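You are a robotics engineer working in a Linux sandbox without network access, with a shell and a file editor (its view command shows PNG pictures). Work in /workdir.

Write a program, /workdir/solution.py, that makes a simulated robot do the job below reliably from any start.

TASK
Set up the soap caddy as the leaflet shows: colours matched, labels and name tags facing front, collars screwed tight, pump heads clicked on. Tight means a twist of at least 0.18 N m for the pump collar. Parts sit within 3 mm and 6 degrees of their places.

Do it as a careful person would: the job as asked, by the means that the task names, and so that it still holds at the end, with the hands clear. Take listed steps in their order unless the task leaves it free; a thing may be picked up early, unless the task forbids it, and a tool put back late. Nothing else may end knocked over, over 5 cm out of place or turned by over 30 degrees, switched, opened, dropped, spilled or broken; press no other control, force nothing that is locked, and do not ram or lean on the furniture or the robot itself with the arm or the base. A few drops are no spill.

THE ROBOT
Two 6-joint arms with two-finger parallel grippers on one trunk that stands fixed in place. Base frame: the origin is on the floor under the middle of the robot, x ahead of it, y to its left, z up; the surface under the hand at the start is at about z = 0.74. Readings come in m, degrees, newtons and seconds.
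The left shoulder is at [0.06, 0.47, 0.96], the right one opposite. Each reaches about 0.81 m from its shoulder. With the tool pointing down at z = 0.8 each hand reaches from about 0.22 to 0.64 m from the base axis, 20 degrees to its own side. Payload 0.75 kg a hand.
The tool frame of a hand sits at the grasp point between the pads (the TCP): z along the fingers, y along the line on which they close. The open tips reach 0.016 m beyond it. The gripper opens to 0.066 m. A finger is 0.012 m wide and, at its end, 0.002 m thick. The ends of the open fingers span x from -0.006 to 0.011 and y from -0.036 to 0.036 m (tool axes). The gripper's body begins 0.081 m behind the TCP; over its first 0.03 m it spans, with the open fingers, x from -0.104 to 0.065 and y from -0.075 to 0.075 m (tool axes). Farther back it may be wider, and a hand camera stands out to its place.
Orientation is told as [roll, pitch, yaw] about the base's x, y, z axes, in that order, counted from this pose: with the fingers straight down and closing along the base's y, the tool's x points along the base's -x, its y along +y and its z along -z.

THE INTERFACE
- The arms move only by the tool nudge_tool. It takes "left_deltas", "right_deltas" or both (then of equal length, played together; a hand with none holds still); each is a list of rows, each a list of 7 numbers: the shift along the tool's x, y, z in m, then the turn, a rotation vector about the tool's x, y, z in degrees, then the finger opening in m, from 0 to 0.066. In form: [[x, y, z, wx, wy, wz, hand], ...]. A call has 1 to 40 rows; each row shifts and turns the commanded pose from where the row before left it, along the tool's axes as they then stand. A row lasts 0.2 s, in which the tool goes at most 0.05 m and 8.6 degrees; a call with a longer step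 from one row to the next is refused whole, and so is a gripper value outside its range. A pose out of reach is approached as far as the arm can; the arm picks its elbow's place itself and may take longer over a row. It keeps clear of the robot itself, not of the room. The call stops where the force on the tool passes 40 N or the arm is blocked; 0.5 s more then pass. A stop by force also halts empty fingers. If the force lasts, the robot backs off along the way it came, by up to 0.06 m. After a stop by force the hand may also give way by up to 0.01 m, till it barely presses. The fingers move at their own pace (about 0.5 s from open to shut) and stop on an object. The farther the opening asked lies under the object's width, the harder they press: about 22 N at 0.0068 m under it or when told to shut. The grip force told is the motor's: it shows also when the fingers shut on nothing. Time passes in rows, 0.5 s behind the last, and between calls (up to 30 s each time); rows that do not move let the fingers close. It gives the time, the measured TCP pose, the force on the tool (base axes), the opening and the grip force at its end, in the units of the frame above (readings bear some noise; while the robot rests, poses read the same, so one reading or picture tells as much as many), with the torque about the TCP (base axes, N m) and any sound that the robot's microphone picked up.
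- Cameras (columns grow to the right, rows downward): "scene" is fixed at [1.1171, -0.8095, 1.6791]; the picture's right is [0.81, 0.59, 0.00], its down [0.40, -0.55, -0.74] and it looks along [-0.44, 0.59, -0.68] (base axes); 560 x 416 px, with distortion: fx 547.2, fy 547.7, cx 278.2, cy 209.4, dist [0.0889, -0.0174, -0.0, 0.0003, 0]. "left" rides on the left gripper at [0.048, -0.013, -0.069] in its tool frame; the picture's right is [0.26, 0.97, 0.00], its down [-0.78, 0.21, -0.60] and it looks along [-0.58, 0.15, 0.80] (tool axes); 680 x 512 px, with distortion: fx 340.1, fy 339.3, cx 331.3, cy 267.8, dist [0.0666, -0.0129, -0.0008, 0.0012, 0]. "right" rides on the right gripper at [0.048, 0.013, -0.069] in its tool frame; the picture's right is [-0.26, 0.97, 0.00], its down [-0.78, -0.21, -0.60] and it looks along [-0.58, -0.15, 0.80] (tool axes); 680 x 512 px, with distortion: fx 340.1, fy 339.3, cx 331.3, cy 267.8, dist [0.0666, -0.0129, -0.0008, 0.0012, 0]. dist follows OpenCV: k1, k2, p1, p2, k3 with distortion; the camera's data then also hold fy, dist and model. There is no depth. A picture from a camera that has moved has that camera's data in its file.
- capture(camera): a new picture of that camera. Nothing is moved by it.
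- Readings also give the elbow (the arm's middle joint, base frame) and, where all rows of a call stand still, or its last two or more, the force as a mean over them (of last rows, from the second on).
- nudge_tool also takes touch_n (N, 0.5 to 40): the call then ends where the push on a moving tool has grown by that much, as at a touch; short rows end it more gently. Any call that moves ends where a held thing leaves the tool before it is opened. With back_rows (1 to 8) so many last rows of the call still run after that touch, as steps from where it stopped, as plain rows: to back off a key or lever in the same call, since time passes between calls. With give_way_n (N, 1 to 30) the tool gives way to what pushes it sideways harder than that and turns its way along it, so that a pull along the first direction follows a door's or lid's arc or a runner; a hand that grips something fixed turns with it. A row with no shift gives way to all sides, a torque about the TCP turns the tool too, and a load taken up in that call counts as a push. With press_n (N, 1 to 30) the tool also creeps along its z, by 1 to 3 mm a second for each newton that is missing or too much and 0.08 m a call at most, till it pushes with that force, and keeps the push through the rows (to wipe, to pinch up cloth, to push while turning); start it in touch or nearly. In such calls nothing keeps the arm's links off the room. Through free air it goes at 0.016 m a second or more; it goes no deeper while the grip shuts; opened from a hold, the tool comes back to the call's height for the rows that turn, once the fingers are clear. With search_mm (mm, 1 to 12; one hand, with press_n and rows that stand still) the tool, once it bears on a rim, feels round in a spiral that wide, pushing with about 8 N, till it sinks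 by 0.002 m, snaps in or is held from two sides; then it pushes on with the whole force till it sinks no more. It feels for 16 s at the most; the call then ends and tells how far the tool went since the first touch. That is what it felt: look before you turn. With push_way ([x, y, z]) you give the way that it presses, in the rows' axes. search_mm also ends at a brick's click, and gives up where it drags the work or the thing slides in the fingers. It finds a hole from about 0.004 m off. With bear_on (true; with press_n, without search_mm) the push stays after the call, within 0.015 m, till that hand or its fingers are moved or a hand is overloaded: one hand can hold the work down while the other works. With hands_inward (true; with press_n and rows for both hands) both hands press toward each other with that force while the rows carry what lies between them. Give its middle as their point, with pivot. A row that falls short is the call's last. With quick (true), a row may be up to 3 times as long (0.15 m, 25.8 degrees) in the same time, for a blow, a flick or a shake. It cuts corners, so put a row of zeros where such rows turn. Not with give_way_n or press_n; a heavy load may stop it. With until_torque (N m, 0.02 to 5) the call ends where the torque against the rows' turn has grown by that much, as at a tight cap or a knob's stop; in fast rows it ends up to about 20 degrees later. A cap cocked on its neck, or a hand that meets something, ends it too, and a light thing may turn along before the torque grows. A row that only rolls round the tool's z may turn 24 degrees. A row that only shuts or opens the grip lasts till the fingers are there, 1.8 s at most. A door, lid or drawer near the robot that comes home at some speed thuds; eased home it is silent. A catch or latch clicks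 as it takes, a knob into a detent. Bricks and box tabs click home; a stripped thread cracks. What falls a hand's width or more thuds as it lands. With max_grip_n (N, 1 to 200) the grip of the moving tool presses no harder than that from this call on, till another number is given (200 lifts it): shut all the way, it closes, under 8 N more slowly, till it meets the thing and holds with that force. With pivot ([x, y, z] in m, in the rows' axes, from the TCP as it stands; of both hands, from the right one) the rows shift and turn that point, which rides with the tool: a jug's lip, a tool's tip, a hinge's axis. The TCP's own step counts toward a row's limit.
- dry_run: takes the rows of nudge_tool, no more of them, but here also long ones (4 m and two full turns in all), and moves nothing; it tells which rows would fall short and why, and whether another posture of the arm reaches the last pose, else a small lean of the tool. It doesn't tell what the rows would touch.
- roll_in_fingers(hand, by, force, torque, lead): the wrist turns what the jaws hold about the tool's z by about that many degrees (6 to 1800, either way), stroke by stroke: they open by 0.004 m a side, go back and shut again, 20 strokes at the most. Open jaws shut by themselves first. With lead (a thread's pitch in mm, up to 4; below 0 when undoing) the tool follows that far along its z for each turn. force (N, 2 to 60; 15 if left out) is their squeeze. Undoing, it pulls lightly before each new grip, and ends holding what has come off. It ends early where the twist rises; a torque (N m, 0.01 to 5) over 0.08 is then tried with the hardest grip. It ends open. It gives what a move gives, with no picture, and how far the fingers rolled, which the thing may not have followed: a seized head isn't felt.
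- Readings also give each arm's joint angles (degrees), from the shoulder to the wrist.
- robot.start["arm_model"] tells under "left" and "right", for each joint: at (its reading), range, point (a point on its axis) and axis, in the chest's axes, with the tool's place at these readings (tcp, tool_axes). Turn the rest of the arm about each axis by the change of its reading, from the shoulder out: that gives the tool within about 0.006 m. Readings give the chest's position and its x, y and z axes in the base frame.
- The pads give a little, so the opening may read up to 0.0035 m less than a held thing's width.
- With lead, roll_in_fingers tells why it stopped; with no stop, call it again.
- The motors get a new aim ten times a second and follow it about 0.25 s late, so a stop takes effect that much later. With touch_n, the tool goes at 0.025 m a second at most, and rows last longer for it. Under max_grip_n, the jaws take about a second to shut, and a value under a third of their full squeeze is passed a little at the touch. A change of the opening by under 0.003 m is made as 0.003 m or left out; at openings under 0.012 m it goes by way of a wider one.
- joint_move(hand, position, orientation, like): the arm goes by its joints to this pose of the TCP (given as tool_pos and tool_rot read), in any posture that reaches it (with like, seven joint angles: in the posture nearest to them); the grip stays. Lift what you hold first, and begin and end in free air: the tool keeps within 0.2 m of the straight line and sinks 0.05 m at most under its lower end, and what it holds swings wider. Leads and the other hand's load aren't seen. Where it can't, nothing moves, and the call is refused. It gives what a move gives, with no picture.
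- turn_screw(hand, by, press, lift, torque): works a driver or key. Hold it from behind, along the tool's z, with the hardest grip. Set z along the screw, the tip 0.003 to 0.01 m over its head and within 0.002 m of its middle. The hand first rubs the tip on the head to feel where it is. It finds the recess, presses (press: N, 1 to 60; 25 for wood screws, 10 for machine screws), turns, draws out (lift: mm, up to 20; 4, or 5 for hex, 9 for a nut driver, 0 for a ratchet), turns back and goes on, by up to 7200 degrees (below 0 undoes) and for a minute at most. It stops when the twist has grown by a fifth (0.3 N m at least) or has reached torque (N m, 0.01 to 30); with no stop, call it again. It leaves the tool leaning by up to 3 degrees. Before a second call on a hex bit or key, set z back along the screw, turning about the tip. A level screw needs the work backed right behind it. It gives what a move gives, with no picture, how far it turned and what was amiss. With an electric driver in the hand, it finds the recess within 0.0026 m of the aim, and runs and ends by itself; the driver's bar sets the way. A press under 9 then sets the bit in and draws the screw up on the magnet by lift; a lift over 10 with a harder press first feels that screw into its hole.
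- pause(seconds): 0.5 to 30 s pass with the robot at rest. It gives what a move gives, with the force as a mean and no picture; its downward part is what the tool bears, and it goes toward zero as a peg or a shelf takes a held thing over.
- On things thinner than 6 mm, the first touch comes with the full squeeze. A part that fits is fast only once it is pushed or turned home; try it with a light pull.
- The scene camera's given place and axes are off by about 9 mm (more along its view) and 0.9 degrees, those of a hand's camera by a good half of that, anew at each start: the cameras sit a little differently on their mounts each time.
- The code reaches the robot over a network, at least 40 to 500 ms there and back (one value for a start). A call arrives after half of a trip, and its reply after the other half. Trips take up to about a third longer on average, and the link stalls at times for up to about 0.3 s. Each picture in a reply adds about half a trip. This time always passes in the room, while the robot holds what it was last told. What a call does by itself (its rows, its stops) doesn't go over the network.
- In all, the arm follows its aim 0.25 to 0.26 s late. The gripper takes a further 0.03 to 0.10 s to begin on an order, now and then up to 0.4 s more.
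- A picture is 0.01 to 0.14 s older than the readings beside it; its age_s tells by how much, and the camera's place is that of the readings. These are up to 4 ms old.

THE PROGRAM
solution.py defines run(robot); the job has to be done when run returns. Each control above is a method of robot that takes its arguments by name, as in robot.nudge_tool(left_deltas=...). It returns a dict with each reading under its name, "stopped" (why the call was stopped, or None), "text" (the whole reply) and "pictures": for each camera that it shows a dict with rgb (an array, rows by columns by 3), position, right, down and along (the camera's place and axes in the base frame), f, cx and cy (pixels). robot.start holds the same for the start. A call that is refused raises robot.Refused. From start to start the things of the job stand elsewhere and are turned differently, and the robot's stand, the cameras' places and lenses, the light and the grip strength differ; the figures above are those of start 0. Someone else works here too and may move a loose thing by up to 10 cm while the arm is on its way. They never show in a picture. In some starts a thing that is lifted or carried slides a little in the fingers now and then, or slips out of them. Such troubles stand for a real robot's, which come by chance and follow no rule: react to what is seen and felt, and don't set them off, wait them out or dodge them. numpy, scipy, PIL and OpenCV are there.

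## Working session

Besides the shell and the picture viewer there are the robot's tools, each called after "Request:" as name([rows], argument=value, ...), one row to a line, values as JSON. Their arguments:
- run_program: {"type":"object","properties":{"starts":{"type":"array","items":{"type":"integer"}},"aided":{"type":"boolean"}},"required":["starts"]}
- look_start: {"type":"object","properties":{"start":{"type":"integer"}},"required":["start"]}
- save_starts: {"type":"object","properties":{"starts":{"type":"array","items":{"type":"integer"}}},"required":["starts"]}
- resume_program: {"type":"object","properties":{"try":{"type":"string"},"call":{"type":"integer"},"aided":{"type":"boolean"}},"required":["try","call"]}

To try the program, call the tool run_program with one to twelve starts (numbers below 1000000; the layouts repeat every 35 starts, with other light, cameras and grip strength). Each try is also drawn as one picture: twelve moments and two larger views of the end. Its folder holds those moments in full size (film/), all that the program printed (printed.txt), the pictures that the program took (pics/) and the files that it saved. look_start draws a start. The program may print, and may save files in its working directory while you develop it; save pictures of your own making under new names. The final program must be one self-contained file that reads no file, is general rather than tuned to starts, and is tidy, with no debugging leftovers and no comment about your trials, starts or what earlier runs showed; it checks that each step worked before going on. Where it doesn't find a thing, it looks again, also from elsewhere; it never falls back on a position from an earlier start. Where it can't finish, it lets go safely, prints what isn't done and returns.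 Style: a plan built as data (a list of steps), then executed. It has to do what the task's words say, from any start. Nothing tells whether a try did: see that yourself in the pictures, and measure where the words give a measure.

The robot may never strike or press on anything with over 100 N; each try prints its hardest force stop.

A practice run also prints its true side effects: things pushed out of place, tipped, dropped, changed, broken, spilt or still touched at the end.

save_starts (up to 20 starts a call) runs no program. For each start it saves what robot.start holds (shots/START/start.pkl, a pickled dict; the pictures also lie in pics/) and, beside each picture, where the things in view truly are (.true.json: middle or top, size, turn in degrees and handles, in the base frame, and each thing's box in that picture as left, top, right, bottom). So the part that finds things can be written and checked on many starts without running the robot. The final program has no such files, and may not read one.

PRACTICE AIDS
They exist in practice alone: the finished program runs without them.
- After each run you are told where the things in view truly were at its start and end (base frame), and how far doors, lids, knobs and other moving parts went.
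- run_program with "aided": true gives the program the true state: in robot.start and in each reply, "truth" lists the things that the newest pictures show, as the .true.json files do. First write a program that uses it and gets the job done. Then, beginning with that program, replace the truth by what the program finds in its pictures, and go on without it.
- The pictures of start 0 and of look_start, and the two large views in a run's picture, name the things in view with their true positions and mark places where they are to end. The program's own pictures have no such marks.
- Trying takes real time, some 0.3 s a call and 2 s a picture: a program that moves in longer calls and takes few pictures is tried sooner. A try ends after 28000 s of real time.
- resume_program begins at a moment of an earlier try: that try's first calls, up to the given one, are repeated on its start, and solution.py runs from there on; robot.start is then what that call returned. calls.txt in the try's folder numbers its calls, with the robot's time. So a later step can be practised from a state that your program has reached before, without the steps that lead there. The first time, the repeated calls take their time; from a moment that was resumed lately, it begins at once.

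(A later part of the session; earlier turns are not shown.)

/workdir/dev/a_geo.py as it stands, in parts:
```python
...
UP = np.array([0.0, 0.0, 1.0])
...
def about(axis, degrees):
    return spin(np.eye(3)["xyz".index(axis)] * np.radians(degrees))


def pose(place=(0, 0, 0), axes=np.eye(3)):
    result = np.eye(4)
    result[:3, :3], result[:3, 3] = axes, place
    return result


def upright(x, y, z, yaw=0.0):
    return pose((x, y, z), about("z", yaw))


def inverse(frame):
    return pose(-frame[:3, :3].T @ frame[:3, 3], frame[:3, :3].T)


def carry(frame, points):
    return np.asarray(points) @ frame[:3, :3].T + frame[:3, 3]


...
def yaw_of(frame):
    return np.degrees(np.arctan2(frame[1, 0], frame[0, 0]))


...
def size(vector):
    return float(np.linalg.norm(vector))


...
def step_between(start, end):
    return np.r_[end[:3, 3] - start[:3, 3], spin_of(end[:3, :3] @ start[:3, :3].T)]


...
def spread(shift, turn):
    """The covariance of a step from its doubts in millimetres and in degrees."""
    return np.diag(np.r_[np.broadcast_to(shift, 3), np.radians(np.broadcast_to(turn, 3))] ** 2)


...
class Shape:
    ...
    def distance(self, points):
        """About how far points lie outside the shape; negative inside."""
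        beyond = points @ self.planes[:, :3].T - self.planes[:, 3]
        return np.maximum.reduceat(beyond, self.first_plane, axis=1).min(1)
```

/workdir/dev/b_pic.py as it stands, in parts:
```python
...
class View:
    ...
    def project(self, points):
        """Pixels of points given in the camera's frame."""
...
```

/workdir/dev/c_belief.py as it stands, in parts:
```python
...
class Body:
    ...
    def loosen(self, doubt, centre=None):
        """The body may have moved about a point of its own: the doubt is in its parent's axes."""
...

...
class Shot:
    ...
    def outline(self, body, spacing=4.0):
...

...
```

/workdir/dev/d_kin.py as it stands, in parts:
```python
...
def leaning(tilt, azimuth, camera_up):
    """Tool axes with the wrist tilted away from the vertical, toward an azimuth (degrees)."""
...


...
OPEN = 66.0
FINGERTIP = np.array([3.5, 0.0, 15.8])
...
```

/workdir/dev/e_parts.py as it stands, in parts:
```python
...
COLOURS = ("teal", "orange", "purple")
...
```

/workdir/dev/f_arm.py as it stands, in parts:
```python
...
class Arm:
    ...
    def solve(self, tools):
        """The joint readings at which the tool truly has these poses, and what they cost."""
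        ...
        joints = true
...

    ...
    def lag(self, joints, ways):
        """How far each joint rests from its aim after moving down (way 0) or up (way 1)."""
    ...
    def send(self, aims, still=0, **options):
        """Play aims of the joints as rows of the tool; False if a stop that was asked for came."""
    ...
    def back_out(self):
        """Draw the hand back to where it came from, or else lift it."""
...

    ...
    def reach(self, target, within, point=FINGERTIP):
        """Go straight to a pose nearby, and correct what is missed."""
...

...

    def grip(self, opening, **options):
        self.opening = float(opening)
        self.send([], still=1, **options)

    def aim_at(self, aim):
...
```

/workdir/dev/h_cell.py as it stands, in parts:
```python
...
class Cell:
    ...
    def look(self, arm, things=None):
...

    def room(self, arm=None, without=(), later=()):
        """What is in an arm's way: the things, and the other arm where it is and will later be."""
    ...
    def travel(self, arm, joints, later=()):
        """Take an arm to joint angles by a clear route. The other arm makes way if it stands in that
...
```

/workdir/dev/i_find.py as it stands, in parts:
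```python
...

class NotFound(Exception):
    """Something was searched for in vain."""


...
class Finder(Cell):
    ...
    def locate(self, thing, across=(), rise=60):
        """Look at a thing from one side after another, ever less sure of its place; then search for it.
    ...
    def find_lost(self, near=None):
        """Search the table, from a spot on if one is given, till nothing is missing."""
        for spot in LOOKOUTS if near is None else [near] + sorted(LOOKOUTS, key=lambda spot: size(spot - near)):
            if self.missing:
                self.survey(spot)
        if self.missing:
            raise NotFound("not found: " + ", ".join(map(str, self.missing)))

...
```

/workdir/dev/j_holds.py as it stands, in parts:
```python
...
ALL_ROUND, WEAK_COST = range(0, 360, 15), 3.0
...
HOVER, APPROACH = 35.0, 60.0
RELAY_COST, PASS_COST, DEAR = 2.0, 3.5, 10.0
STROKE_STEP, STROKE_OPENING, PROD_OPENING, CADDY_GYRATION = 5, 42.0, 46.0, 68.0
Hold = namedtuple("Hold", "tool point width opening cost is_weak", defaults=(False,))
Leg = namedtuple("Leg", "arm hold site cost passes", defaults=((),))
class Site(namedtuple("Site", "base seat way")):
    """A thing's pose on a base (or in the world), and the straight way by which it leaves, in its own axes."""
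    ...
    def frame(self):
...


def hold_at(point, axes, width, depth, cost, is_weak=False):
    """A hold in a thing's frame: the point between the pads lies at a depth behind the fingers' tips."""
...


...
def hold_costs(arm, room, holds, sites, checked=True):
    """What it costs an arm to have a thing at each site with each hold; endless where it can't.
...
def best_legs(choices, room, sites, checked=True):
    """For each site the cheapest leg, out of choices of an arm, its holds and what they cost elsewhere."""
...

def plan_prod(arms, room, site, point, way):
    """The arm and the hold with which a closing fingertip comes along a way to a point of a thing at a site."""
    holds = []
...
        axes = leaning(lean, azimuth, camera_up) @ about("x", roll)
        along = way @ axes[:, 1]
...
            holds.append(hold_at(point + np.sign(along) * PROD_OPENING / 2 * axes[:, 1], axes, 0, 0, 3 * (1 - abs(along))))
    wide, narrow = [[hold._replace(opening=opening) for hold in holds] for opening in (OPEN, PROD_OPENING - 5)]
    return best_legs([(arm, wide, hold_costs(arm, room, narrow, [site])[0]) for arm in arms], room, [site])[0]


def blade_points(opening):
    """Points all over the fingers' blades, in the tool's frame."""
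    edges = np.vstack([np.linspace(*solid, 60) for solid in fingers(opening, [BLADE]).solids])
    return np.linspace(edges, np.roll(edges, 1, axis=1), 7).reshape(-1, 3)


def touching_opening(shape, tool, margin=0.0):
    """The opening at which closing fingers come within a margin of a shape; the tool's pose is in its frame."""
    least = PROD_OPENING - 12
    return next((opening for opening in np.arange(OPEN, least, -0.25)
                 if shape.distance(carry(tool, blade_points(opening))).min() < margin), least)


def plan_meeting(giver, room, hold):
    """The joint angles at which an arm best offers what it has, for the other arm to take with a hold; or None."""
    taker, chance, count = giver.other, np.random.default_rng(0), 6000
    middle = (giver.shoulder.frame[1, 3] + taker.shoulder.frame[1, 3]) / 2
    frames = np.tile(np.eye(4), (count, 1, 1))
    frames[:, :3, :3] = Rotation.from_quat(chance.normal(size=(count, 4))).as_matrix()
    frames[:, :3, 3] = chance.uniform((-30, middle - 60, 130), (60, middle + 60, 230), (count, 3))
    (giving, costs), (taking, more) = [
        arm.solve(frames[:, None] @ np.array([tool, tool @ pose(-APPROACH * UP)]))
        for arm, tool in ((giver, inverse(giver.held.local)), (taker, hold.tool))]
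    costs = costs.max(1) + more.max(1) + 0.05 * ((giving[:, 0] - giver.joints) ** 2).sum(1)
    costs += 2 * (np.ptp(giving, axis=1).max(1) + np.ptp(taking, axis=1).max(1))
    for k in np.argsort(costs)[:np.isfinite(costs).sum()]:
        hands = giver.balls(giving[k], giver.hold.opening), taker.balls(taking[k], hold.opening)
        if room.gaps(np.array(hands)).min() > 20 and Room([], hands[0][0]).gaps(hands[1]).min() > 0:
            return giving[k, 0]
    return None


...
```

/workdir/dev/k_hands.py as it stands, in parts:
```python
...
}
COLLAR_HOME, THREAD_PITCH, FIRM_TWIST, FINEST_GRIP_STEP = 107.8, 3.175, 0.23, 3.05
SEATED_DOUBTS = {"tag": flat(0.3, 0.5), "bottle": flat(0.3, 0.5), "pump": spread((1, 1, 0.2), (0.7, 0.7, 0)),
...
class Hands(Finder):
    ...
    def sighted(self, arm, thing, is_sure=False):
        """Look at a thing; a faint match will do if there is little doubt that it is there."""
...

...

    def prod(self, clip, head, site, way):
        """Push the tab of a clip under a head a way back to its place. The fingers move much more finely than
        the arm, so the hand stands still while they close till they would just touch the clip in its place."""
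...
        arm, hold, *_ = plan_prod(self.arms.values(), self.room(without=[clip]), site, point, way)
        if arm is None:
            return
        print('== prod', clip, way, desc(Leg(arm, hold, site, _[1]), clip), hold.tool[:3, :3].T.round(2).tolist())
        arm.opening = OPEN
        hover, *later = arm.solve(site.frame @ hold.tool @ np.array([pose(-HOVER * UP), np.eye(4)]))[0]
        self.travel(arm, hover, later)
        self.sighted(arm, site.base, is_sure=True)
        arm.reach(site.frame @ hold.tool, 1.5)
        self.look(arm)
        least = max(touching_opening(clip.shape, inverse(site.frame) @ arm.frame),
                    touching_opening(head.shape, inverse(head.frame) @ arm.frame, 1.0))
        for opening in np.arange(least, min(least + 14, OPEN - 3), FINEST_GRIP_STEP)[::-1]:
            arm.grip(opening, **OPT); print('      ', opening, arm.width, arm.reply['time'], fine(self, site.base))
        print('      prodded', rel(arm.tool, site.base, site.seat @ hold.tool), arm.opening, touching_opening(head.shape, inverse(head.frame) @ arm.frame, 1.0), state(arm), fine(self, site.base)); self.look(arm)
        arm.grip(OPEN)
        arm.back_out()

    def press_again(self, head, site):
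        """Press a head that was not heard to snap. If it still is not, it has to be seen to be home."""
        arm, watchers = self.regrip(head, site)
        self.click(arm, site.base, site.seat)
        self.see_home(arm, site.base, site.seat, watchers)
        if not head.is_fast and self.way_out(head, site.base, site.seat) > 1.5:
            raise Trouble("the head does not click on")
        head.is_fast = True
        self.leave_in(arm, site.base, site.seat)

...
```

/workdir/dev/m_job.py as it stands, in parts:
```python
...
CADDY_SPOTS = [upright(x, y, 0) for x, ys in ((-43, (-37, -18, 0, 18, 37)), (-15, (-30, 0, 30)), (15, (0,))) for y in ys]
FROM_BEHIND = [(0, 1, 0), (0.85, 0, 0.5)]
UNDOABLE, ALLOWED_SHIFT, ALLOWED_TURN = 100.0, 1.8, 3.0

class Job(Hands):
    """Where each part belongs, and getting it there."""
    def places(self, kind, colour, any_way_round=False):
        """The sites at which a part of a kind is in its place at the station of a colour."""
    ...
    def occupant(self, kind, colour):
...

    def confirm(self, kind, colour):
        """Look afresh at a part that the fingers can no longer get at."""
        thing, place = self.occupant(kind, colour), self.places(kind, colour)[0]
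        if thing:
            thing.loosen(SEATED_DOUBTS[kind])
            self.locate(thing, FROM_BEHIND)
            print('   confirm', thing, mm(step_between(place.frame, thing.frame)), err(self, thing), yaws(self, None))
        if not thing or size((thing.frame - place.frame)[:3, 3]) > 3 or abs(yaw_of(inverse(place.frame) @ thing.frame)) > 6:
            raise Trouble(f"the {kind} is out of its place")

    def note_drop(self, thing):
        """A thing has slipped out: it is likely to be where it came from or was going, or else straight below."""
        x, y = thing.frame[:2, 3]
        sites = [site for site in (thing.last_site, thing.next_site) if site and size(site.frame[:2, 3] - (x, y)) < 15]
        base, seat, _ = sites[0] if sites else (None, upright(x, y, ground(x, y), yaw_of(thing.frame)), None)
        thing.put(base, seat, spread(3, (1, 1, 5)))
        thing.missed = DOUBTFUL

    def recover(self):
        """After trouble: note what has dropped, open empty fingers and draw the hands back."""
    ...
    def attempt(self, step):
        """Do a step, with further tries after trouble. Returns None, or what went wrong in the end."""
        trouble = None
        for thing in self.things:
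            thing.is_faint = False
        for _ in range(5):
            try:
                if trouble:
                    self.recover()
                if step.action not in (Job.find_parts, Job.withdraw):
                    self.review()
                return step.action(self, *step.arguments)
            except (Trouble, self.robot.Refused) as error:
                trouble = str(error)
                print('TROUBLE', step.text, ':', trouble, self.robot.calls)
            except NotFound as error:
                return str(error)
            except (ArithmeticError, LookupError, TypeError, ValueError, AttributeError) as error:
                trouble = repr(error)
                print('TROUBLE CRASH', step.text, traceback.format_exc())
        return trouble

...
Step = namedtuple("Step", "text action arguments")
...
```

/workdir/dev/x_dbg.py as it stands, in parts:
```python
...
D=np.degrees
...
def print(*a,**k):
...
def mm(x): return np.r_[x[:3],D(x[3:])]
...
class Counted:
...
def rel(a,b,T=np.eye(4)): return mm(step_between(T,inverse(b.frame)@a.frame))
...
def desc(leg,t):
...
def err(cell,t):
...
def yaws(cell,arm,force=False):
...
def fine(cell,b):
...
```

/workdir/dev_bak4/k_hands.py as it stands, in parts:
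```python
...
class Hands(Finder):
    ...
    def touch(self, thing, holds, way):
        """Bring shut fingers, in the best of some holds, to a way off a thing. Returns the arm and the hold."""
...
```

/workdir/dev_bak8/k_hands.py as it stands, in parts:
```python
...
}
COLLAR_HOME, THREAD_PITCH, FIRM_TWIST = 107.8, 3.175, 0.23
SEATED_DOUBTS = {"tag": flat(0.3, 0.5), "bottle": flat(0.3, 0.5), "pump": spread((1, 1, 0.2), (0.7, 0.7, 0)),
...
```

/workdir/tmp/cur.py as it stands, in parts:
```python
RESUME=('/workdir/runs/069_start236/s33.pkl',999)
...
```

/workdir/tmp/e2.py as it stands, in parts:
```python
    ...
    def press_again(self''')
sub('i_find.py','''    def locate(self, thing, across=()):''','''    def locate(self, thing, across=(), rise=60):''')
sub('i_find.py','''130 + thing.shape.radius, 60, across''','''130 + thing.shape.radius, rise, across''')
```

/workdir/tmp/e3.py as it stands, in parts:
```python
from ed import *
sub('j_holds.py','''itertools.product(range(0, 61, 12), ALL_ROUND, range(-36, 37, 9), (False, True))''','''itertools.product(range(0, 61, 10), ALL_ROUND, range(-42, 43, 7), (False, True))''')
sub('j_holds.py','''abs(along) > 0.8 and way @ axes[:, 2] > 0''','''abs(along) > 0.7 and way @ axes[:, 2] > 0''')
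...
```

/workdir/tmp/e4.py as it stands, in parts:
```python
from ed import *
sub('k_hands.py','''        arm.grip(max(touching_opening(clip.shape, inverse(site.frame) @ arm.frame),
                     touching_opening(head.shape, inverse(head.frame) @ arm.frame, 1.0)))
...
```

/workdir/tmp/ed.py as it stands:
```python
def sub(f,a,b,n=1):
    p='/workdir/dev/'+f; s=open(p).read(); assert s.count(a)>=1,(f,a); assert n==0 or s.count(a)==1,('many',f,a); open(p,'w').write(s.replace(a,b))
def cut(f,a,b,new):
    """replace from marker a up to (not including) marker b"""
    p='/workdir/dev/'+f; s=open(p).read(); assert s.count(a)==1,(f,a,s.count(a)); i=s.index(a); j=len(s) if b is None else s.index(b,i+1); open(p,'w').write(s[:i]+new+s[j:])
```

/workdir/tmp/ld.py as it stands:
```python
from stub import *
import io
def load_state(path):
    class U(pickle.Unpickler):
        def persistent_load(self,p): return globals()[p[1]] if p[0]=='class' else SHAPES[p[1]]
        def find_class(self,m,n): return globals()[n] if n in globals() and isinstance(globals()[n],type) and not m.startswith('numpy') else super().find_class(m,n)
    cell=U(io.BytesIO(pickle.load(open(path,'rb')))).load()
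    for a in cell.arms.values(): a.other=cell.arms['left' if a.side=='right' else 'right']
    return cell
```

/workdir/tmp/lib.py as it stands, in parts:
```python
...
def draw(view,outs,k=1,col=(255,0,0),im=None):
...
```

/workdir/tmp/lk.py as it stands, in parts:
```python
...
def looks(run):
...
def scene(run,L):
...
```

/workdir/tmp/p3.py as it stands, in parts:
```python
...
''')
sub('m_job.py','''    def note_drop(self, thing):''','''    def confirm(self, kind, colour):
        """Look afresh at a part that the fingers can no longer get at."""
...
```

```bash
cd /workdir/tmp; cat > e5.py <<'EOF'
from ed import *
cut('j_holds.py','def plan_prod(','def blade_points(','''def plan_prod(arms, room, site, point, way):
    """The arm, and the hold from which a roll of its open fingers brings the edge of one tip along a way
    to a point of a thing at a site."""
    starts, ends = [], []
    for lean, azimuth, roll, camera_up, finger in itertools.product(
            range(0, 61, 10), ALL_ROUND, range(-40, 41, 10), (False, True), (-1, 1)):
        axes = leaning(lean, azimuth, camera_up) @ about("x", roll)
        along = way @ axes[:, 0]
        if abs(along) > 0.7 and way @ axes[:, 2] > 0.2:
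            tool = pose(point, axes) @ pose(-FINGERTIP - (5 * np.sign(along), finger * (OPEN / 2 + 1), 0))
            for holds, turn in ((starts, PROD_TURN), (ends, -4)):
                holds.append(Hold(tool @ upright(0, 0, 0, turn * finger * np.sign(along)), point, 0, OPEN, 3 - 3 * abs(along)))
    return best_legs([(arm, starts, hold_costs(arm, room, ends, [site])[0]) for arm in arms], room, [site])[0]


''')
cut('j_holds.py','def touching_opening(','def plan_meeting(','''def free_roll(shape, tool, sense, margin=0.0):
    """How many degrees open fingers can roll till they come within a margin of a shape, in whose frame the tool is."""
    blades, most = blade_points(OPEN), PROD_TURN + 10
    return next((turn for turn in np.arange(0, most, 0.2)
                 if shape.distance(carry(tool @ upright(0, 0, 0, sense * turn), blades)).min() < margin), most)


''')
sub('j_holds.py','''STROKE_STEP, STROKE_OPENING, PROD_OPENING, CADDY_GYRATION = 5, 42.0, 46.0, 68.0''','''STROKE_STEP, STROKE_OPENING, PROD_TURN, CADDY_GYRATION = 5, 42.0, 18.0, 68.0''')
sub('k_hands.py','''COLLAR_HOME, THREAD_PITCH, FIRM_TWIST, FINEST_GRIP_STEP = 107.8, 3.175, 0.23, 3.05''','''COLLAR_HOME, THREAD_PITCH, FIRM_TWIST = 107.8, 3.175, 0.23''')
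cut('k_hands.py','    def prod(','    def press_again(','''    def prod(self, clip, head, site, way):
        """Push the tab of a clip under a head a way back to its place. Only the wrist's roll is gentle enough
        for that: it turns till a fingertip would just touch the clip in its place."""
        point = np.array([24.7 if way[0] else 21, -3.6 * way[1], 6])
        arm, hold, *_ = plan_prod(self.arms.values(), self.room(without=[clip]), site, point, way)
        if arm is None:
            return
        print('== prod', clip, way, desc(Leg(arm, hold, site, _[1]), clip), hold.tool[:3, :3].T.round(2).tolist())
        arm.opening = OPEN
        hover, *later = arm.solve(site.frame @ hold.tool @ np.array([pose(-HOVER * UP), np.eye(4)]))[0]
        self.travel(arm, hover, later)
        self.sighted(arm, site.base, is_sure=True)
        arm.reach(site.frame @ hold.tool, 1.5)
        self.look(arm)
        sense = np.sign(np.cross(hold.tool[:3, 2], point - hold.tool[:3, 3]) @ way)
        turn = sense * min(free_roll(clip.shape, inverse(site.frame) @ arm.frame, sense),
                           free_roll(head.shape, inverse(head.frame) @ arm.frame, sense, 1.0))
        print('      before', rel(arm.tool, site.base, site.seat @ hold.tool), turn, free_roll(head.shape, inverse(head.frame) @ arm.frame, sense, 1.0), carry(inverse(arm.frame) @ site.frame, point), fine(self, site.base)); j0 = arm.joints
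        arm.roll(turn)
        print('      prodded', D(arm.joints - j0), fine(self, site.base)); self.look(arm); print('      SEEN', rel(clip, site.base))
        arm.roll(-turn)
        arm.back_out()

''')
sub('f_arm.py','''    def grip(self, opening, **options):
        self.opening = float(opening)
        self.send([], still=1, **options)
''','''    def roll(self, degrees):
        """Turn the last joint alone, slowly."""
        self.ways[5] = degrees > 0
        end = np.r_[self.aim[:5], (self.joints + np.radians(degrees) - self.lag(self.joints, self.ways))[5]]
        self.send(list(np.linspace(self.aim, end, int(abs(degrees)) + 2)[1:]), still=1)

    def grip(self, opening):
        self.opening = float(opening)
        self.send([], still=1)
''')
EOF
python3 e5.py; cat > t1.py <<'EOF'
from ld import *
for run in (236,228,230,242,237,221,224,226,233,235,239):
    cell=load_state(f'/workdir/runs/069_start{run}/s33.pkl'); out=[]
    for c in COLOURS:
        clip=cell.occupant('clip',c); head=cell.occupant('head',c); site=cell.places('clip',c)[0]._replace(way=0*UP)
        for way in np.array([(0,1,0),(0,-1,0),(-1,0,0)]):
            t=time.time(); point=np.array([24.7 if way[0] else 21,-3.6*way[1],6]); leg=plan_prod(cell.arms.values(),cell.room(without=[clip]),site,point,way)
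            s=desc(leg,clip)
            if leg.arm:
                sense=np.sign(np.cross(leg.hold.tool[:3,2],point-leg.hold.tool[:3,3])@way)
                s+=f"({free_roll(clip.shape,leg.hold.tool,sense):.0f},{free_roll(head.shape,inverse(head.frame)@site.frame@leg.hold.tool,sense,1):.0f})"
            out.append(s)
    print(run,' '.join(out),round(time.time()-t,1))
EOF
python3 t1.py; grep -n "grip(.*=" ../dev/*.py
```

```text
236 r30u:0.8(18,27) NONE r48u:1.0(17,28) r41u:2.6(17,28) NONE NONE NONE l35u:1.0(18,28) l48u:1.0(17,28) 0.7
228 r41u:1.0(18,28) NONE r44u:0.6(18,28) r41u:1.7(17,28) l41u:2.9(17,26) l41d:2.8(17,28) l20u:3.6(17,23) l44u:1.1(18,28) l44u:0.9(18,28) 0.7
230 r41u:1.0(18,28) NONE r41d:0.9(17,28) r41u:3.7(17,26) l41u:2.4(17,28) NONE NONE l41u:1.0(18,28) l41d:0.9(17,28) 0.7
242 r32u:1.2(18,27) l28d:4.4(17,24) r54u:2.1(17,28) NONE l48u:1.5(17,28) l40d:5.3(18,28) NONE l41u:1.0(18,28) l41d:0.3(18,28) 0.8
237 r32u:1.0(18,28) NONE r48u:1.3(17,28) r32u:8.8(17,23) l48u:1.5(17,28) l41d:1.8(18,28) NONE l41u:1.0(18,28) l41d:0.3(18,28) 0.7
221 r32u:0.8(18,27) NONE r49u:1.0(17,28) r41u:3.2(17,28) l54u:1.7(18,28) l41d:3.7(17,28) NONE l41u:1.0(18,28) l41d:0.3(18,28) 0.7
224 r41u:1.0(18,28) NONE r41d:0.9(17,28) r41u:1.8(17,28) l54u:3.1(18,28) NONE NONE l41u:1.1(18,28) l44u:0.8(18,28) 0.8
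226 r36u:1.0(18,28) NONE r49u:1.0(17,28) r41u:3.1(17,27) l41u:3.5(17,27) NONE NONE l31u:1.0(18,28) l41d:1.0(17,28) 0.8
233 r32u:0.8(18,27) NONE r44u:0.4(18,28) r54u:1.7(18,28) NONE NONE NONE l32u:0.9(18,27) l41d:2.2(17,28) 0.7
235 r36u:1.0(18,28) NONE r49u:1.1(17,28) r41u:3.5(17,27) l41u:2.6(17,27) NONE NONE l41u:1.0(18,28) l41d:0.9(17,28) 0.7
239 r31u:0.8(18,27) l54d:2.7(18,28) r44u:1.0(18,28) NONE l48u:1.4(17,28) l41d:0.3(18,28) NONE l41d:0.9(18,28) l41d:0.3(18,28) 0.7
../dev/k_hands.py:312:        (arm, watchers), is_clip = self.regrip(thing, site), thing.kind == "clip"
```

Request:
resume_program(try="069_start236", call=999, aided=true)

```text
start 236: the program ran to its end; ended at 2004 s after 106 calls; force stops 0; side effects: none; picture: runs/072_start236/film.png
truly, at the start (base frame, m): square pump bottle middle [0.49, -0.256, 0.803], turned 100.0 degrees; name tag middle [0.582, -0.168, 0.762], turned 92.0 degrees; dip tube pump middle [0.452, 0.251, 0.819], turned 92.0 degrees; lock clip middle [0.669, -0.335, 0.75], turned 92.0 degrees; square pump bottle middle [0.487, -0.171, 0.803], turned 86.0 degrees; name tag middle [0.588, -0.338, 0.762], turned 92.0 degrees; dip tube pump middle [0.449, 0.323, 0.819], turned 92.0 degrees; lock clip middle [0.667, -0.25, 0.75], turned 92.0 degrees; square pump bottle middle [0.492, -0.341, 0.803], turned 96.0 degrees; name tag middle [0.585, -0.253, 0.762], turned 92.0 degrees; dip tube pump middle [0.447, 0.395, 0.819], turned 92.0 degrees; lock clip middle [0.664, -0.165, 0.75], turned 92.0 degrees; pump collar middle [0.549, 0.241, 0.752], turned 92.0 degrees; press-on pump head middle [0.642, 0.248, 0.754], turned 107.0 degrees; pump collar middle [0.546, 0.326, 0.752], turned 92.0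 degrees; press-on pump head middle [0.615, 0.336, 0.754], turned 77.0 degrees
truly, at the end (base frame, m): square pump bottle middle [0.476, -0.077, 0.807], turned 90.0 degrees; name tag middle [0.522, -0.077, 0.778], turned 90.0 degrees; dip tube pump middle [0.477, -0.076, 0.827], turned 150.0 degrees; lock clip middle [0.483, -0.077, 0.878], turned 91.0 degrees; square pump bottle middle [0.478, -0.005, 0.807], turned 90.0 degrees; name tag middle [0.522, -0.005, 0.778], turned 90.0 degrees; dip tube pump middle [0.478, -0.005, 0.827], turned 145.0 degrees; lock clip middle [0.484, -0.005, 0.878], turned 91.0 degrees; square pump bottle middle [0.478, 0.067, 0.807], turned 90.0 degrees; name tag middle [0.523, 0.066, 0.778], turned 89.0 degrees; lock clip middle [0.485, 0.066, 0.878], turned 88.0 degrees; pump collar middle [0.476, -0.077, 0.864], turned -42.0 degrees; press-on pump head middle [0.49, -0.077, 0.896], turned 90.0 degrees; pump collar middle [0.478, -0.005, 0.864], turned 109.0 degrees; press-on pump head middle [0.491, -0.005, 0.896], turned 90.0 degrees; pump collar middle [0.478, 0.067, 0.864], turned 78.0 degrees
```

```bash
cd /workdir; cat > tmp/pr.sh <<'EOF'
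grep -a -E "MEAS|WANT|prod|TROUBLE|!|swung|SEEN" runs/$1/log.txt | grep -v "   look" | sed -E 's/t=[0-9.]+ F=\[[^]]*\] M=\[[^]]*\]//; s/\[\[.*\]\]//; s/FINE B\([^)]*\)//; s/ h\(.*//; s/([0-9]\.[0-9][0-9])[0-9]+/\1/g; s/ +/ /g' | cut -c1-200
EOF
sh tmp/pr.sh 072_start236
```

```text
MEAS teal clip r [-0.32 0.67 -3.77] 0.94 [-32. -88. 97.] head [0.24 0.75 1.06] c(0.4,0.7,124 y-6)
== prod teal clip [0. 1. 0.] right lean 23 az 238 down w0 cost 0.41 
 swung [-0.07 4.29 1.67] [ 1.41 -0.78 -0.09] [-0.1 0.02 0.01 1.2 -0.93 -0.53] c(0.4,0.7,124 y-6)
 swung [-0.08 3.48 1.43] [ 0.24 0.67 -0.89] [ 0.01 0.03 0.2 1.28 -1.05 -0.71] c(0.3,0.5,124 y4)
 SEEN [ -0.39 0.52 123.8 -0. 0. -3.99]
WANT 0
MEAS teal clip r [-0.17 0.86 5.85] 0.92 [-31. -89. 98.] head [-0.03 0.76 1.1 ] c(0.3,0.5,124 y4)
== prod teal clip [0. 1. 0.] right lean 23 az 248 down w0 cost 0.41 
 swung [-0.85 7.08 2.83] [-0.75 2.19 -0.02] [ 0.17 0.25 -0.45 2.4 -0.69 -1.22] c(0.4,-0.1,124 y9)
 swung [ 0. 0. -0.] [0.06 0.88 0.04] [ 0. 0.06 -0.05 0.25 -0.12 -0.02] c(0.5,0.4,124 y14)
 SEEN [ -0.07 0.92 123.8 0. -0. 5.57]
WANT 6
MEAS teal clip r [ 0.05 0.62 15.24] 0.78 [-31. -84. 98.] head [-0.05 0.8 1.09] c(0.5,0.4,124 y14)
== prod teal clip [ 0. -1. 0.] right lean 33 az 151 down w0 cost 2.39 
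 swung [-0. 0. -0.] [-0.31 0.41 1.17] [ 0.06 -0.15 0.07 -0.04 -0.02 0.07] c(0.5,-0.5,124 y13)
 swung [-1.4 -5.86 2.2 ] [0.01 0.99 3.44] [ 0.01 -0.09 -0.57 -0.77 1.92 -0.38] c(0.3,-0.1,124 y1)
 SEEN [ -0.09 0.1 123.78 -0. -0. 13.83]
WANT 0
MEAS teal clip r [-0.22 0.33 1.81] 0.83 [-43. 111. 119.] head [-0.05 0.75 0.91] c(0.3,-0.1,124 y1)
MEAS orange clip r [ 0.09 0.82 -3.89] 0.93 [ -43. -108. 121.] head [0.25 1.07 1.86] c(0.3,-0.5,124 y-4)
== prod orange clip [0. 1. 0.] right lean 33 az 215 down w0 cost 1.03 
 swung [-0.52 4.3 1.54] [-0.34 -2.51 -0.51] [-0.07 -0.23 0.4 1.04 -0.76 -0.7 ] c(0.3,-0.5,124 y-4)
 swung [-0.67 5.18 1.95] [ 0.79 -0.76 1.69] [-0.03 -0.14 -0.03 1.31 -1.05 -1.19] c(0.3,0.1,124 y-1)
 SEEN [ 0.52 0.12 123.8 -0. 0. -1.23]
WANT 0
MEAS orange clip r [ 0.14 0.85 -0.18] 0.91 [ -42. -109. 123.] head [0.28 1.01 1.57] c(0.3,-0.0,124 y0)
== prod orange clip [0. 1. 0.] right lean 29 az 240 down w0 cost 1.48 
 swung [-0.65 3.73 1.77] [-0.29 -0.3 0.12] [ 0.05 -0.11 0.15 1.08 -0.63 -0.33] c(0.3,-0.0,124 y0)
 swung [-0.72 3.94 1.96] [0.39 0.75 1.66] [ 0.1 -0.18 0.11 1.14 -0.98 -0.29] c(-0.6,0.1,124 y8)
 SEEN [ 0.48 0.32 123.81 0. 0. -0.17]
WANT 6
MEAS orange clip r [-0.27 1. 8.4 ] 0.87 [ -43. -108. 122.] head [0.24 0.95 1.23] c(-0.6,0.1,124 y8)
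== prod orange clip [ 0. -1. 0.] left lean 29 az 123 down w0 cost 1.07 
 swung [-0.5 -3.25 1.52] [-2.03 -0.97 -0.1 ] [-0.21 -0.13 0.25 -0.94 -0.76 0.6 ] c(-0.6,0.1,124 y8)
 swung [-0.49 -3.1 1.52] [1.56 0.35 0.1 ] [ 0.03 -0.06 0.16 -0.66 -1.07 0.59] c(-0.7,-0.1,124 y1)
 SEEN [ -0.14 0.96 123.79 -0. 0. 9.52]
WANT 0
MEAS orange clip r [-0. 0.91 9.52] 0.00 [ -18. -196. 82.] head [0.16 0.91 1.28] c(-0.7,-0.1,124 y1)
```

```bash
cd /workdir/tmp; cat > e7.py <<'EOF'
from ed import *
cut('j_holds.py','def plan_prod(','def blade_points(','''def plan_tap(arms, room, site, point, way):
    """The arm, and the hold in which a closing fingertip comes along a way to a point of a thing at a site."""
    holds = []
    for lean, azimuth, roll, camera_up in itertools.product(range(0, 61, 10), ALL_ROUND, range(-42, 43, 7), (False, True)):
        axes = leaning(lean, azimuth, camera_up) @ about("x", roll)
        along = way @ axes[:, 1]
        if abs(along) > 0.7 and way @ axes[:, 2] > 0:
            holds.append(hold_at(point + np.sign(along) * TAP_OPENING / 2 * axes[:, 1], axes, 0, 0, 3 - 3 * abs(along)))
    wide, narrow = [[hold._replace(opening=opening) for hold in holds] for opening in (OPEN, TAP_OPENING - 5)]
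    return best_legs([(arm, wide, hold_costs(arm, room, narrow, [site])[0]) for arm in arms], room, [site])[0]


''')
cut('j_holds.py','def swing_to_touch(','def plan_meeting(','''def touching_opening(thing, tool, margin=0.0):
    """The opening at which the fingers of a tool at a pose come within a margin of a thing."""
    least, tool = TAP_OPENING - 12, inverse(thing.frame) @ tool
    return next((opening for opening in np.arange(OPEN, least, -0.25)
                 if thing.shape.distance(carry(tool, blade_points(opening))).min() < margin), least)


''')
sub('j_holds.py','''STROKE_STEP, STROKE_OPENING, PROD_OPENING, CADDY_GYRATION = 5, 42.0, 56.0, 68.0''','''STROKE_STEP, STROKE_OPENING, TAP_OPENING, CADDY_GYRATION = 5, 42.0, 45.0, 68.0''')
cut('k_hands.py','    def prod(','    def press_again(','''    def tap(self, clip, head, way, depth):
        """Tap the tab of a clip that sits under a head, so that it skids a little along a way of its own.
        The arm is too jerky for that: it stands still while the fingers close to a depth beyond the touch."""
        point = np.array([24.7 if way[0] else 23, -3.6 * way[1], 7])
        site = Site(clip.parent, clip.local, np.zeros(3))
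        arm, hold, *_ = plan_tap(self.arms.values(), self.room(without=[clip]), site, point, way)
        if arm is None:
            return
        print('== tap', clip, way, depth, desc(Leg(arm, hold, site, _[1]), clip))
        arm.opening = OPEN
        hover, *later = arm.solve(site.frame @ hold.tool @ np.array([pose(-HOVER * UP), np.eye(4)]))[0]
        self.travel(arm, hover, later)
        self.sighted(arm, site.base, is_sure=True)
        arm.reach(site.frame @ hold.tool, 1.5)
        self.look(arm)
        last = max(touching_opening(clip, arm.frame) - 2 * depth, touching_opening(head, arm.frame, 1.0))
        for opening in np.arange(last, min(last + 10, OPEN - FINEST_GRIP_STEP), FINEST_GRIP_STEP)[::-1]:
            arm.grip(opening); print('      tapped', opening, arm.width, fine(self, site.base))
        arm.grip(OPEN)
        arm.back_out()

''')
sub('k_hands.py','''COLLAR_HOME, THREAD_PITCH, FIRM_TWIST = 107.8, 3.175, 0.23''','''COLLAR_HOME, THREAD_PITCH, FIRM_TWIST, FINEST_GRIP_STEP = 107.8, 3.175, 0.23, 3.05''')
cut('f_arm.py','    def swing(','    def grip(','')
cut('m_job.py','    def confirm(','    def note_drop(','''    def confirm(self, kind, colour):
        """Look afresh at a clip that is under its head, and tap it back if it has shifted toward the limits."""
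        clip, place, taps = self.occupant(kind, colour), self.places(kind, colour)[0], Counter()
        while clip and clip is self.occupant(kind, colour):
            clip.loosen(spread((1.5, 0.5, 0), (0, 0, 5)))
            self.locate(clip, FROM_THE_SIDE, 40)
            miss = inverse(place.frame) @ clip.frame
            shift, turn, head = size(miss[:3, 3]), yaw_of(miss), self.occupant("head", colour)
            print('   confirm', clip, mm(step_between(place.frame, clip.frame)), err(self, clip), fine(self, place.base), yaws(self, None))
            way = (-1, 0, 0) if miss[0, 3] > 2.2 else (0, -np.sign(turn), 0) if abs(turn) > 3.7 else None
            if way is None or taps.total() == 6 or not head or shift > 12:
                if shift < LIMIT_SHIFT and abs(turn) < LIMIT_TURN:
                    return
                break
            self.tap(clip, head, np.array(way), 0.7 * taps[way] + (miss[0, 3] - 1) * abs(way[0]))
            taps[way] += 1
        raise Failure(f"the {kind} is out of its place")

''')
sub('m_job.py','''FROM_BEHIND = [(0, 1, 0), (0.85, 0, 0.5)]
UNDOABLE, ALLOWED_SHIFT, ALLOWED_TURN = 100.0, 1.8, 3.0''','''FROM_BEHIND, FROM_THE_SIDE = [(0, 1, 0), (0.85, 0, 0.5)], [(1, 0, 0.45)]
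ALLOWED_SHIFT, ALLOWED_TURN, LIMIT_SHIFT, LIMIT_TURN = 1.8, 3.0, 3.0, 6.0
UNDOABLE = 100.0''')
sub('m_job.py','except NotFound as error','except Failure as error')
sub('i_find.py','''class NotFound(Exception):
    """Something was searched for in vain."""''','''class Failure(Exception):
    """A step went wrong in a way that further tries would not mend."""''')
sub('i_find.py','raise NotFound(','raise Failure(')
sub('m_job.py','taps.total()','sum(taps.values())')
EOF
python3 e7.py; grep -n "NotFound" ../dev/*.py; cd ..; cat > exp/e_prod.py <<'EOF'
def run(robot):
    robot=Counted(robot); robot.calls=RESUME[1]; cell=load_state(RESUME[0],robot); robot.truth=robot.start.get('truth',[])
    for c,ways in zip(COLOURS,((0,-1,1),(0,-1,1),(1,-1))):
        for w in ways:
            clip,head=cell.occupant('clip',c),cell.occupant('head',c)
            print('WANT',c,w)
            try:
                if w: cell.tap(clip,head,np.array([0,w,0]),1.0)
            except Trouble as e: print('TROUBLE',e); cell.recover()
            print('WANT back',cell.attempt(Step('confirm',Job.confirm,('clip',c))))
EOF
(echo "RESUME=('/workdir/runs/069_start236/s33.pkl',999)"; cat exp/e_prod.py) > tmp/cur.py; ./build.sh tmp/cur.py; sed -i 's/swung|SEEN/tap|confirm/; s/s\/ h\\(.\*\/\/;/s\/ (h\\(|TRUE).*\/\/; s\/truth-belief [^]]*]\/\/;/' tmp/pr.sh; cat tmp/pr.sh
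```

```text
grep -a -E "MEAS|WANT|prod|TROUBLE|!|tap|confirm" runs/$1/log.txt | grep -v "   look" | sed -E 's/t=[0-9.]+ F=\[[^]]*\] M=\[[^]]*\]//; s/\[\[.*\]\]//; s/FINE B\([^)]*\)//; s/ (h\(|TRUE).*//; s/truth-belief [^]]*]//; s/([0-9]\.[0-9][0-9])[0-9]+/\1/g; s/ +/ /g' | cut -c1-200
```

Request:
resume_program(try="069_start236", call=999, aided=true)

```text
start 236: the program ran to its end; ended at 2253 s after 337 calls; force stops 0; side effects: none; picture: runs/073_start236/film.png
truly, at the start (base frame, m): square pump bottle middle [0.49, -0.256, 0.803], turned 100.0 degrees; name tag middle [0.582, -0.168, 0.762], turned 92.0 degrees; dip tube pump middle [0.452, 0.251, 0.819], turned 92.0 degrees; lock clip middle [0.669, -0.335, 0.75], turned 92.0 degrees; square pump bottle middle [0.487, -0.171, 0.803], turned 86.0 degrees; name tag middle [0.588, -0.338, 0.762], turned 92.0 degrees; dip tube pump middle [0.449, 0.323, 0.819], turned 92.0 degrees; lock clip middle [0.667, -0.25, 0.75], turned 92.0 degrees; square pump bottle middle [0.492, -0.341, 0.803], turned 96.0 degrees; name tag middle [0.585, -0.253, 0.762], turned 92.0 degrees; dip tube pump middle [0.447, 0.395, 0.819], turned 92.0 degrees; lock clip middle [0.664, -0.165, 0.75], turned 92.0 degrees; pump collar middle [0.549, 0.241, 0.752], turned 92.0 degrees; press-on pump head middle [0.642, 0.248, 0.754], turned 107.0 degrees; pump collar middle [0.546, 0.326, 0.752], turned 92.0 degrees; press-on pump head middle [0.615, 0.336, 0.754], turned 77.0 degrees
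truly, at the end (base frame, m): square pump bottle middle [0.476, -0.077, 0.807], turned 89.0 degrees; name tag middle [0.522, -0.077, 0.778], turned 90.0 degrees; square pump bottle middle [0.478, -0.005, 0.807], turned 90.0 degrees; name tag middle [0.522, -0.005, 0.778], turned 90.0 degrees; dip tube pump middle [0.478, -0.005, 0.827], turned 145.0 degrees; lock clip middle [0.484, -0.004, 0.878], turned 93.0 degrees; square pump bottle middle [0.478, 0.067, 0.807], turned 90.0 degrees; name tag middle [0.523, 0.066, 0.778], turned 89.0 degrees; lock clip middle [0.484, 0.066, 0.878], turned 86.0 degrees; pump collar middle [0.476, -0.077, 0.864], turned -43.0 degrees; press-on pump head middle [0.49, -0.077, 0.896], turned 89.0 degrees; pump collar middle [0.478, -0.005, 0.864], turned 109.0 degrees; press-on pump head middle [0.491, -0.005, 0.896], turned 90.0 degrees; pump collar middle [0.478, 0.067, 0.864], turned 78.0 degrees; press-on pump head middle [0.491, 0.066, 0.896], turned 89.0 degrees; soap caddy leaflet middle [0.324, 0.029, 0.873], turned 92.0 degrees
```

```bash
cd /workdir; sh tmp/pr.sh 073_start236
```

```text
WANT teal 0
 confirm teal clip [ 0.31 0.18 -0.03 0.01 -0.02 -1.47] c(0.4,0.7,124 y-6)
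WANT back None
WANT teal -1
== tap teal clip [ 0 -1 0] 1.0 right lean 33 az 134 down w0 cost 3.94
 tapped 51.39 51.8 c(0.4,0.7,124 y-6)
 tapped 48.34 49.0 c(0.4,0.7,124 y-6)
 tapped 45.3 44.6 c(0.3,-0.3,124 y-6)
 tapped 42.25 41.8 c(0.4,0.2,124 y-10)
 confirm teal clip [ -0.56 0.12 -0.03 0.02 -0.01 -10.6 ] c(0.4,0.2,124 y-10)
== tap teal clip [0. 1. 0.] 0.0 right lean 23 az 232 down w0 cost 0.41
 tapped 54.64 54.69 c(0.4,0.2,124 y-10)
 tapped 51.59 51.8 c(0.4,0.2,124 y-10)
 tapped 48.55 49.0 c(0.4,0.2,124 y-10)
 tapped 45.5 45.69 c(0.4,0.2,124 y-10)
 confirm teal clip [-0.37 0.31 -0.03 0.01 -0.02 -8.19] c(0.4,0.2,124 y-10)
== tap teal clip [0. 1. 0.] 0.7 right lean 23 az 234 down w0 cost 0.41
 tapped 54.74 54.69 c(0.4,0.2,124 y-10)
 tapped 51.69 51.8 c(0.4,0.2,124 y-10)
 tapped 48.65 49.0 c(0.4,0.0,124 y-9)
 tapped 45.6 45.69 c(0.4,0.8,124 y-7)
 confirm teal clip [-0.13 1.02 -0.03 0. -0.02 -5.43] c(0.4,0.8,124 y-7)
== tap teal clip [0. 1. 0.] 1.4 right lean 23 az 237 down w0 cost 0.43
 tapped 50.84 50.8 c(0.4,0.8,124 y-7)
 tapped 47.8 47.9 c(0.4,0.8,124 y-7)
 tapped 44.75 44.6 c(0.4,1.3,124 y-3)
 tapped 41.7 41.8 c(0.4,1.1,124 y8)
 confirm teal clip [-0.09 1.57 -0.03 -0.01 -0.04 9.36] c(0.4,1.1,124 y8)
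== tap teal clip [ 0. -1. 0.] 0.0 right lean 33 az 145 down w0 cost 0.96
 tapped 54.14 53.6 c(0.4,1.1,124 y8)
 tapped 51.09 50.8 c(0.4,1.1,124 y8)
 tapped 48.05 47.9 c(0.4,1.2,124 y7)
 tapped 45.0 44.6 c(0.3,0.8,124 y2)
 confirm teal clip [-0.33 1.56 -0.03 -0. -0.03 2.88] c(0.3,0.8,124 y2)
WANT back None
WANT teal 1
== tap teal clip [0 1 0] 1.0 right lean 30 az 252 down w0 cost 0.71
 tapped 54.14 53.6 c(0.3,0.8,124 y2)
 tapped 51.09 50.8 c(0.3,0.8,124 y2)
 tapped 48.05 47.9 c(0.4,1.4,124 y5)
 tapped 45.0 44.6 c(0.4,0.8,124 y10)
 confirm teal clip [-0.45 1.74 -0.03 0. -0.04 11.25] c(0.5,1.8,124 y10)
== tap teal clip [ 0. -1. 0.] 0.0 right lean 33 az 147 down w0 cost 0.83
 tapped 53.14 52.90 c(0.5,1.8,124 y10)
 tapped 50.09 49.7 c(0.5,1.8,124 y10)
 tapped 47.05 46.80 c(0.5,1.8,124 y10)
 tapped 44.0 43.9 c(0.4,0.9,124 y9)
 confirm teal clip [-0.42 1.82 -0.04 0. -0.04 9.38] c(0.4,0.9,124 y9)
== tap teal clip [ 0. -1. 0.] 0.7 right lean 33 az 145 down w0 cost 0.95
 tapped 52.24 51.8 c(0.4,0.9,124 y9)
 tapped 49.19 49.0 c(0.4,0.9,124 y9)
 tapped 46.15 45.69 c(0.4,1.2,124 y8)
 tapped 43.1 42.8 c(0.3,0.8,124 y3)
 confirm teal clip [-0.31 1.68 -0.04 0. -0.03 1.87] c(0.3,0.8,124 y3)
WANT back None
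WANT orange 0
 confirm orange clip [ 0.04 0.23 -0.16 0.04 0.06 -3.52] c(0.3,-0.4,124 y-4)
WANT back None
WANT orange -1
== tap orange clip [ 0 -1 0] 1.0 left lean 29 az 111 down w0 cost 1.42
 tapped 51.89 51.8 c(0.3,-0.4,124 y-4)
 tapped 48.84 49.0 c(0.3,-0.4,124 y-4)
 tapped 45.8 46.1 c(-0.7,-0.2,124 y-6)
 tapped 42.75 42.8 c(-0.5,-0.5,124 y-12)
 confirm orange clip [ -0.59 0.24 -0.15 0.05 0.05 -10.25] c(-0.5,-0.5,124 y-12)
== tap orange clip [0. 1. 0.] 0.0 right lean 33 az 209 down w0 cost 0.72
 tapped 50.64 50.8 c(-0.5,-0.5,124 y-12)
 tapped 47.59 47.9 c(-0.5,-0.5,124 y-12)
 tapped 44.55 44.6 c(-0.5,-0.5,124 y-12)
 tapped 41.5 41.8 c(-0.6,-0.6,124 y-11)
 confirm orange clip [ -0.59 0.37 -0.15 0.05 0.06 -10.61] c(-0.6,-0.6,124 y-11)
== tap orange clip [0. 1. 0.] 0.7 right lean 33 az 209 down w0 cost 0.82
 tapped 52.49 52.90 c(-0.6,-0.6,124 y-11)
 tapped 49.44 49.7 c(-0.6,-0.6,124 y-11)
 tapped 46.4 46.80 c(-0.5,0.4,124 y-11)
 tapped 43.35 43.9 c(0.3,0.6,124 y-5)
 confirm orange clip [ 0.45 0.67 -0.15 0.05 0.06 -3.8 ] c(0.3,0.6,124 y-5)
== tap orange clip [0. 1. 0.] 1.4 right lean 33 az 216 down w0 cost 0.97
 tapped 50.59 50.8 c(0.3,0.6,124 y-5)
 tapped 47.55 47.9 c(0.3,0.6,124 y-5)
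 tapped 44.5 44.6 c(0.3,0.5,124 y-4)
 tapped 41.45 41.8 c(0.3,1.2,124 y-2)
 confirm orange clip [ 0.36 1.08 -0.15 0.05 0.06 -0.49] c(0.3,1.2,124 y-2)
WANT back None
WANT orange 1
== tap orange clip [0 1 0] 1.0 right lean 33 az 219 down w0 cost 1.24
 tapped 52.64 52.90 c(0.3,1.2,124 y-2)
 tapped 49.59 49.7 c(0.3,1.1,124 y-1)
 tapped 46.55 46.80 c(-0.7,0.8,124 y2)
 tapped 43.5 43.9 c(-0.7,0.6,124 y4)
 confirm orange clip [-0.04 1.1 -0.15 0.04 0.07 4.42] c(-0.7,0.6,124 y4)
== tap orange clip [ 0. -1. 0.] 0.0 left lean 31 az 139 down w0 cost 1.24
 tapped 53.14 52.90 c(-0.7,0.6,124 y4)
 tapped 50.09 50.0 c(-0.7,0.6,124 y4)
 tapped 47.05 47.19 c(-0.7,0.6,124 y4)
 tapped 44.0 43.9 c(-0.7,0.7,124 y3)
 confirm orange clip [-0.18 0.93 -0.15 0.04 0.07 2.55] c(-0.7,0.7,124 y3)
WANT back None
WANT purple 1
== tap purple clip [0 1 0] 1.0 left lean 40 az 207 down w0 cost 2.69
 tapped 49.14 49.0 c(0.3,-0.8,124 y-2)
 tapped 46.09 46.1 c(0.3,-0.8,124 y-2)
 tapped 43.05 42.8 c(0.3,-0.8,124 y-2)
 tapped 40.0 40.0 c(0.3,-0.1,124 y1)
 confirm purple clip [-0.15 -0.51 -0.15 0. 0.06 2.16] c(0.3,-0.1,124 y1)
WANT back None
WANT purple -1
== tap purple clip [ 0 -1 0] 1.0 left lean 23 az 114 down w0 cost 0.41
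 tapped 52.39 51.8 c(0.3,-0.1,124 y1)
 tapped 49.34 49.0 c(0.3,-0.1,124 y1)
 tapped 46.3 46.1 c(-0.7,-0.9,124 y-1)
 tapped 43.25 42.8 c(-0.7,-1.2,124 y-7)
 confirm purple clip [-0.19 -0.66 -0.15 0.01 0.07 -6.66] c(-0.7,-1.2,124 y-7)
== tap purple clip [0. 1. 0.] 0.0 left lean 30 az 201 down w0 cost 1.02
 tapped 55.89 56.2 c(-0.7,-1.2,124 y-7)
 tapped 52.84 52.90 c(-0.7,-1.2,124 y-7)
 tapped 49.8 50.0 c(-0.7,-1.3,124 y-6)
 tapped 46.75 47.19 c(-0.7,-0.5,124 y-4)
 confirm purple clip [-1.22 -0.48 -0.15 0.01 0.06 -2.53] c(-0.7,-0.5,124 y-4)
WANT back None
```

```bash
cd /workdir/tmp; grep -a "look" ../runs/073_start236/log.txt | head -5 | cut -c1-150; python3 - <<'EOF'
from lk import *
ims=[]
for run,n in (('073_start236',1),('072_start236',1)):
    L=looks(run)[n]; B,sh,T=scene(run,L); c=[t for t in T if t.kind=='clip' and t.colour=='teal'][0]
    u,v=sh.view.project(carry(c.frame,c.shape.middle)).astype(int); k=6
    raw=cv2.resize(sh.view.rgb,None,fx=k,fy=k,interpolation=cv2.INTER_CUBIC); im=draw(sh.view,[sh.outline(t) for t in T if t.kind in('clip','head','collar')],k)
    f=lambda a:a[(v-55)*k:(v+55)*k,(u-55)*k:(u+55)*k]
    ims.append(np.hstack([f(raw),f(im)]))
im=np.vstack(ims); cv2.imwrite('a.png',(255*(im[...,::-1]/255.)**.7).astype('uint8'))
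EOF
```

```text
   look 1 locate tool [ 0.16 -0.01  0.01  0.03  0.02 -0.05] r caddy:0.73 0.4s
   look 2 sighted tool [-0.26  0.3   0.   -0.    0.03  0.04] r  0.3s
   look 3 tap tool [-0.16 -0.3   0.32 -0.13 -0.01 -0.03] r caddy:0.95 0.2s
   look 4 locate tool [ 0.09  0.06  0.57 -0.16 -0.08  0.13] r caddy:0.76 orange clip:0.22 0.5s
   look 5 sighted tool [-0.09 -0.06 -0.32 -0.05 -0.   -0.08] r caddy:0.61 teal clip:0.37 0.5s
```

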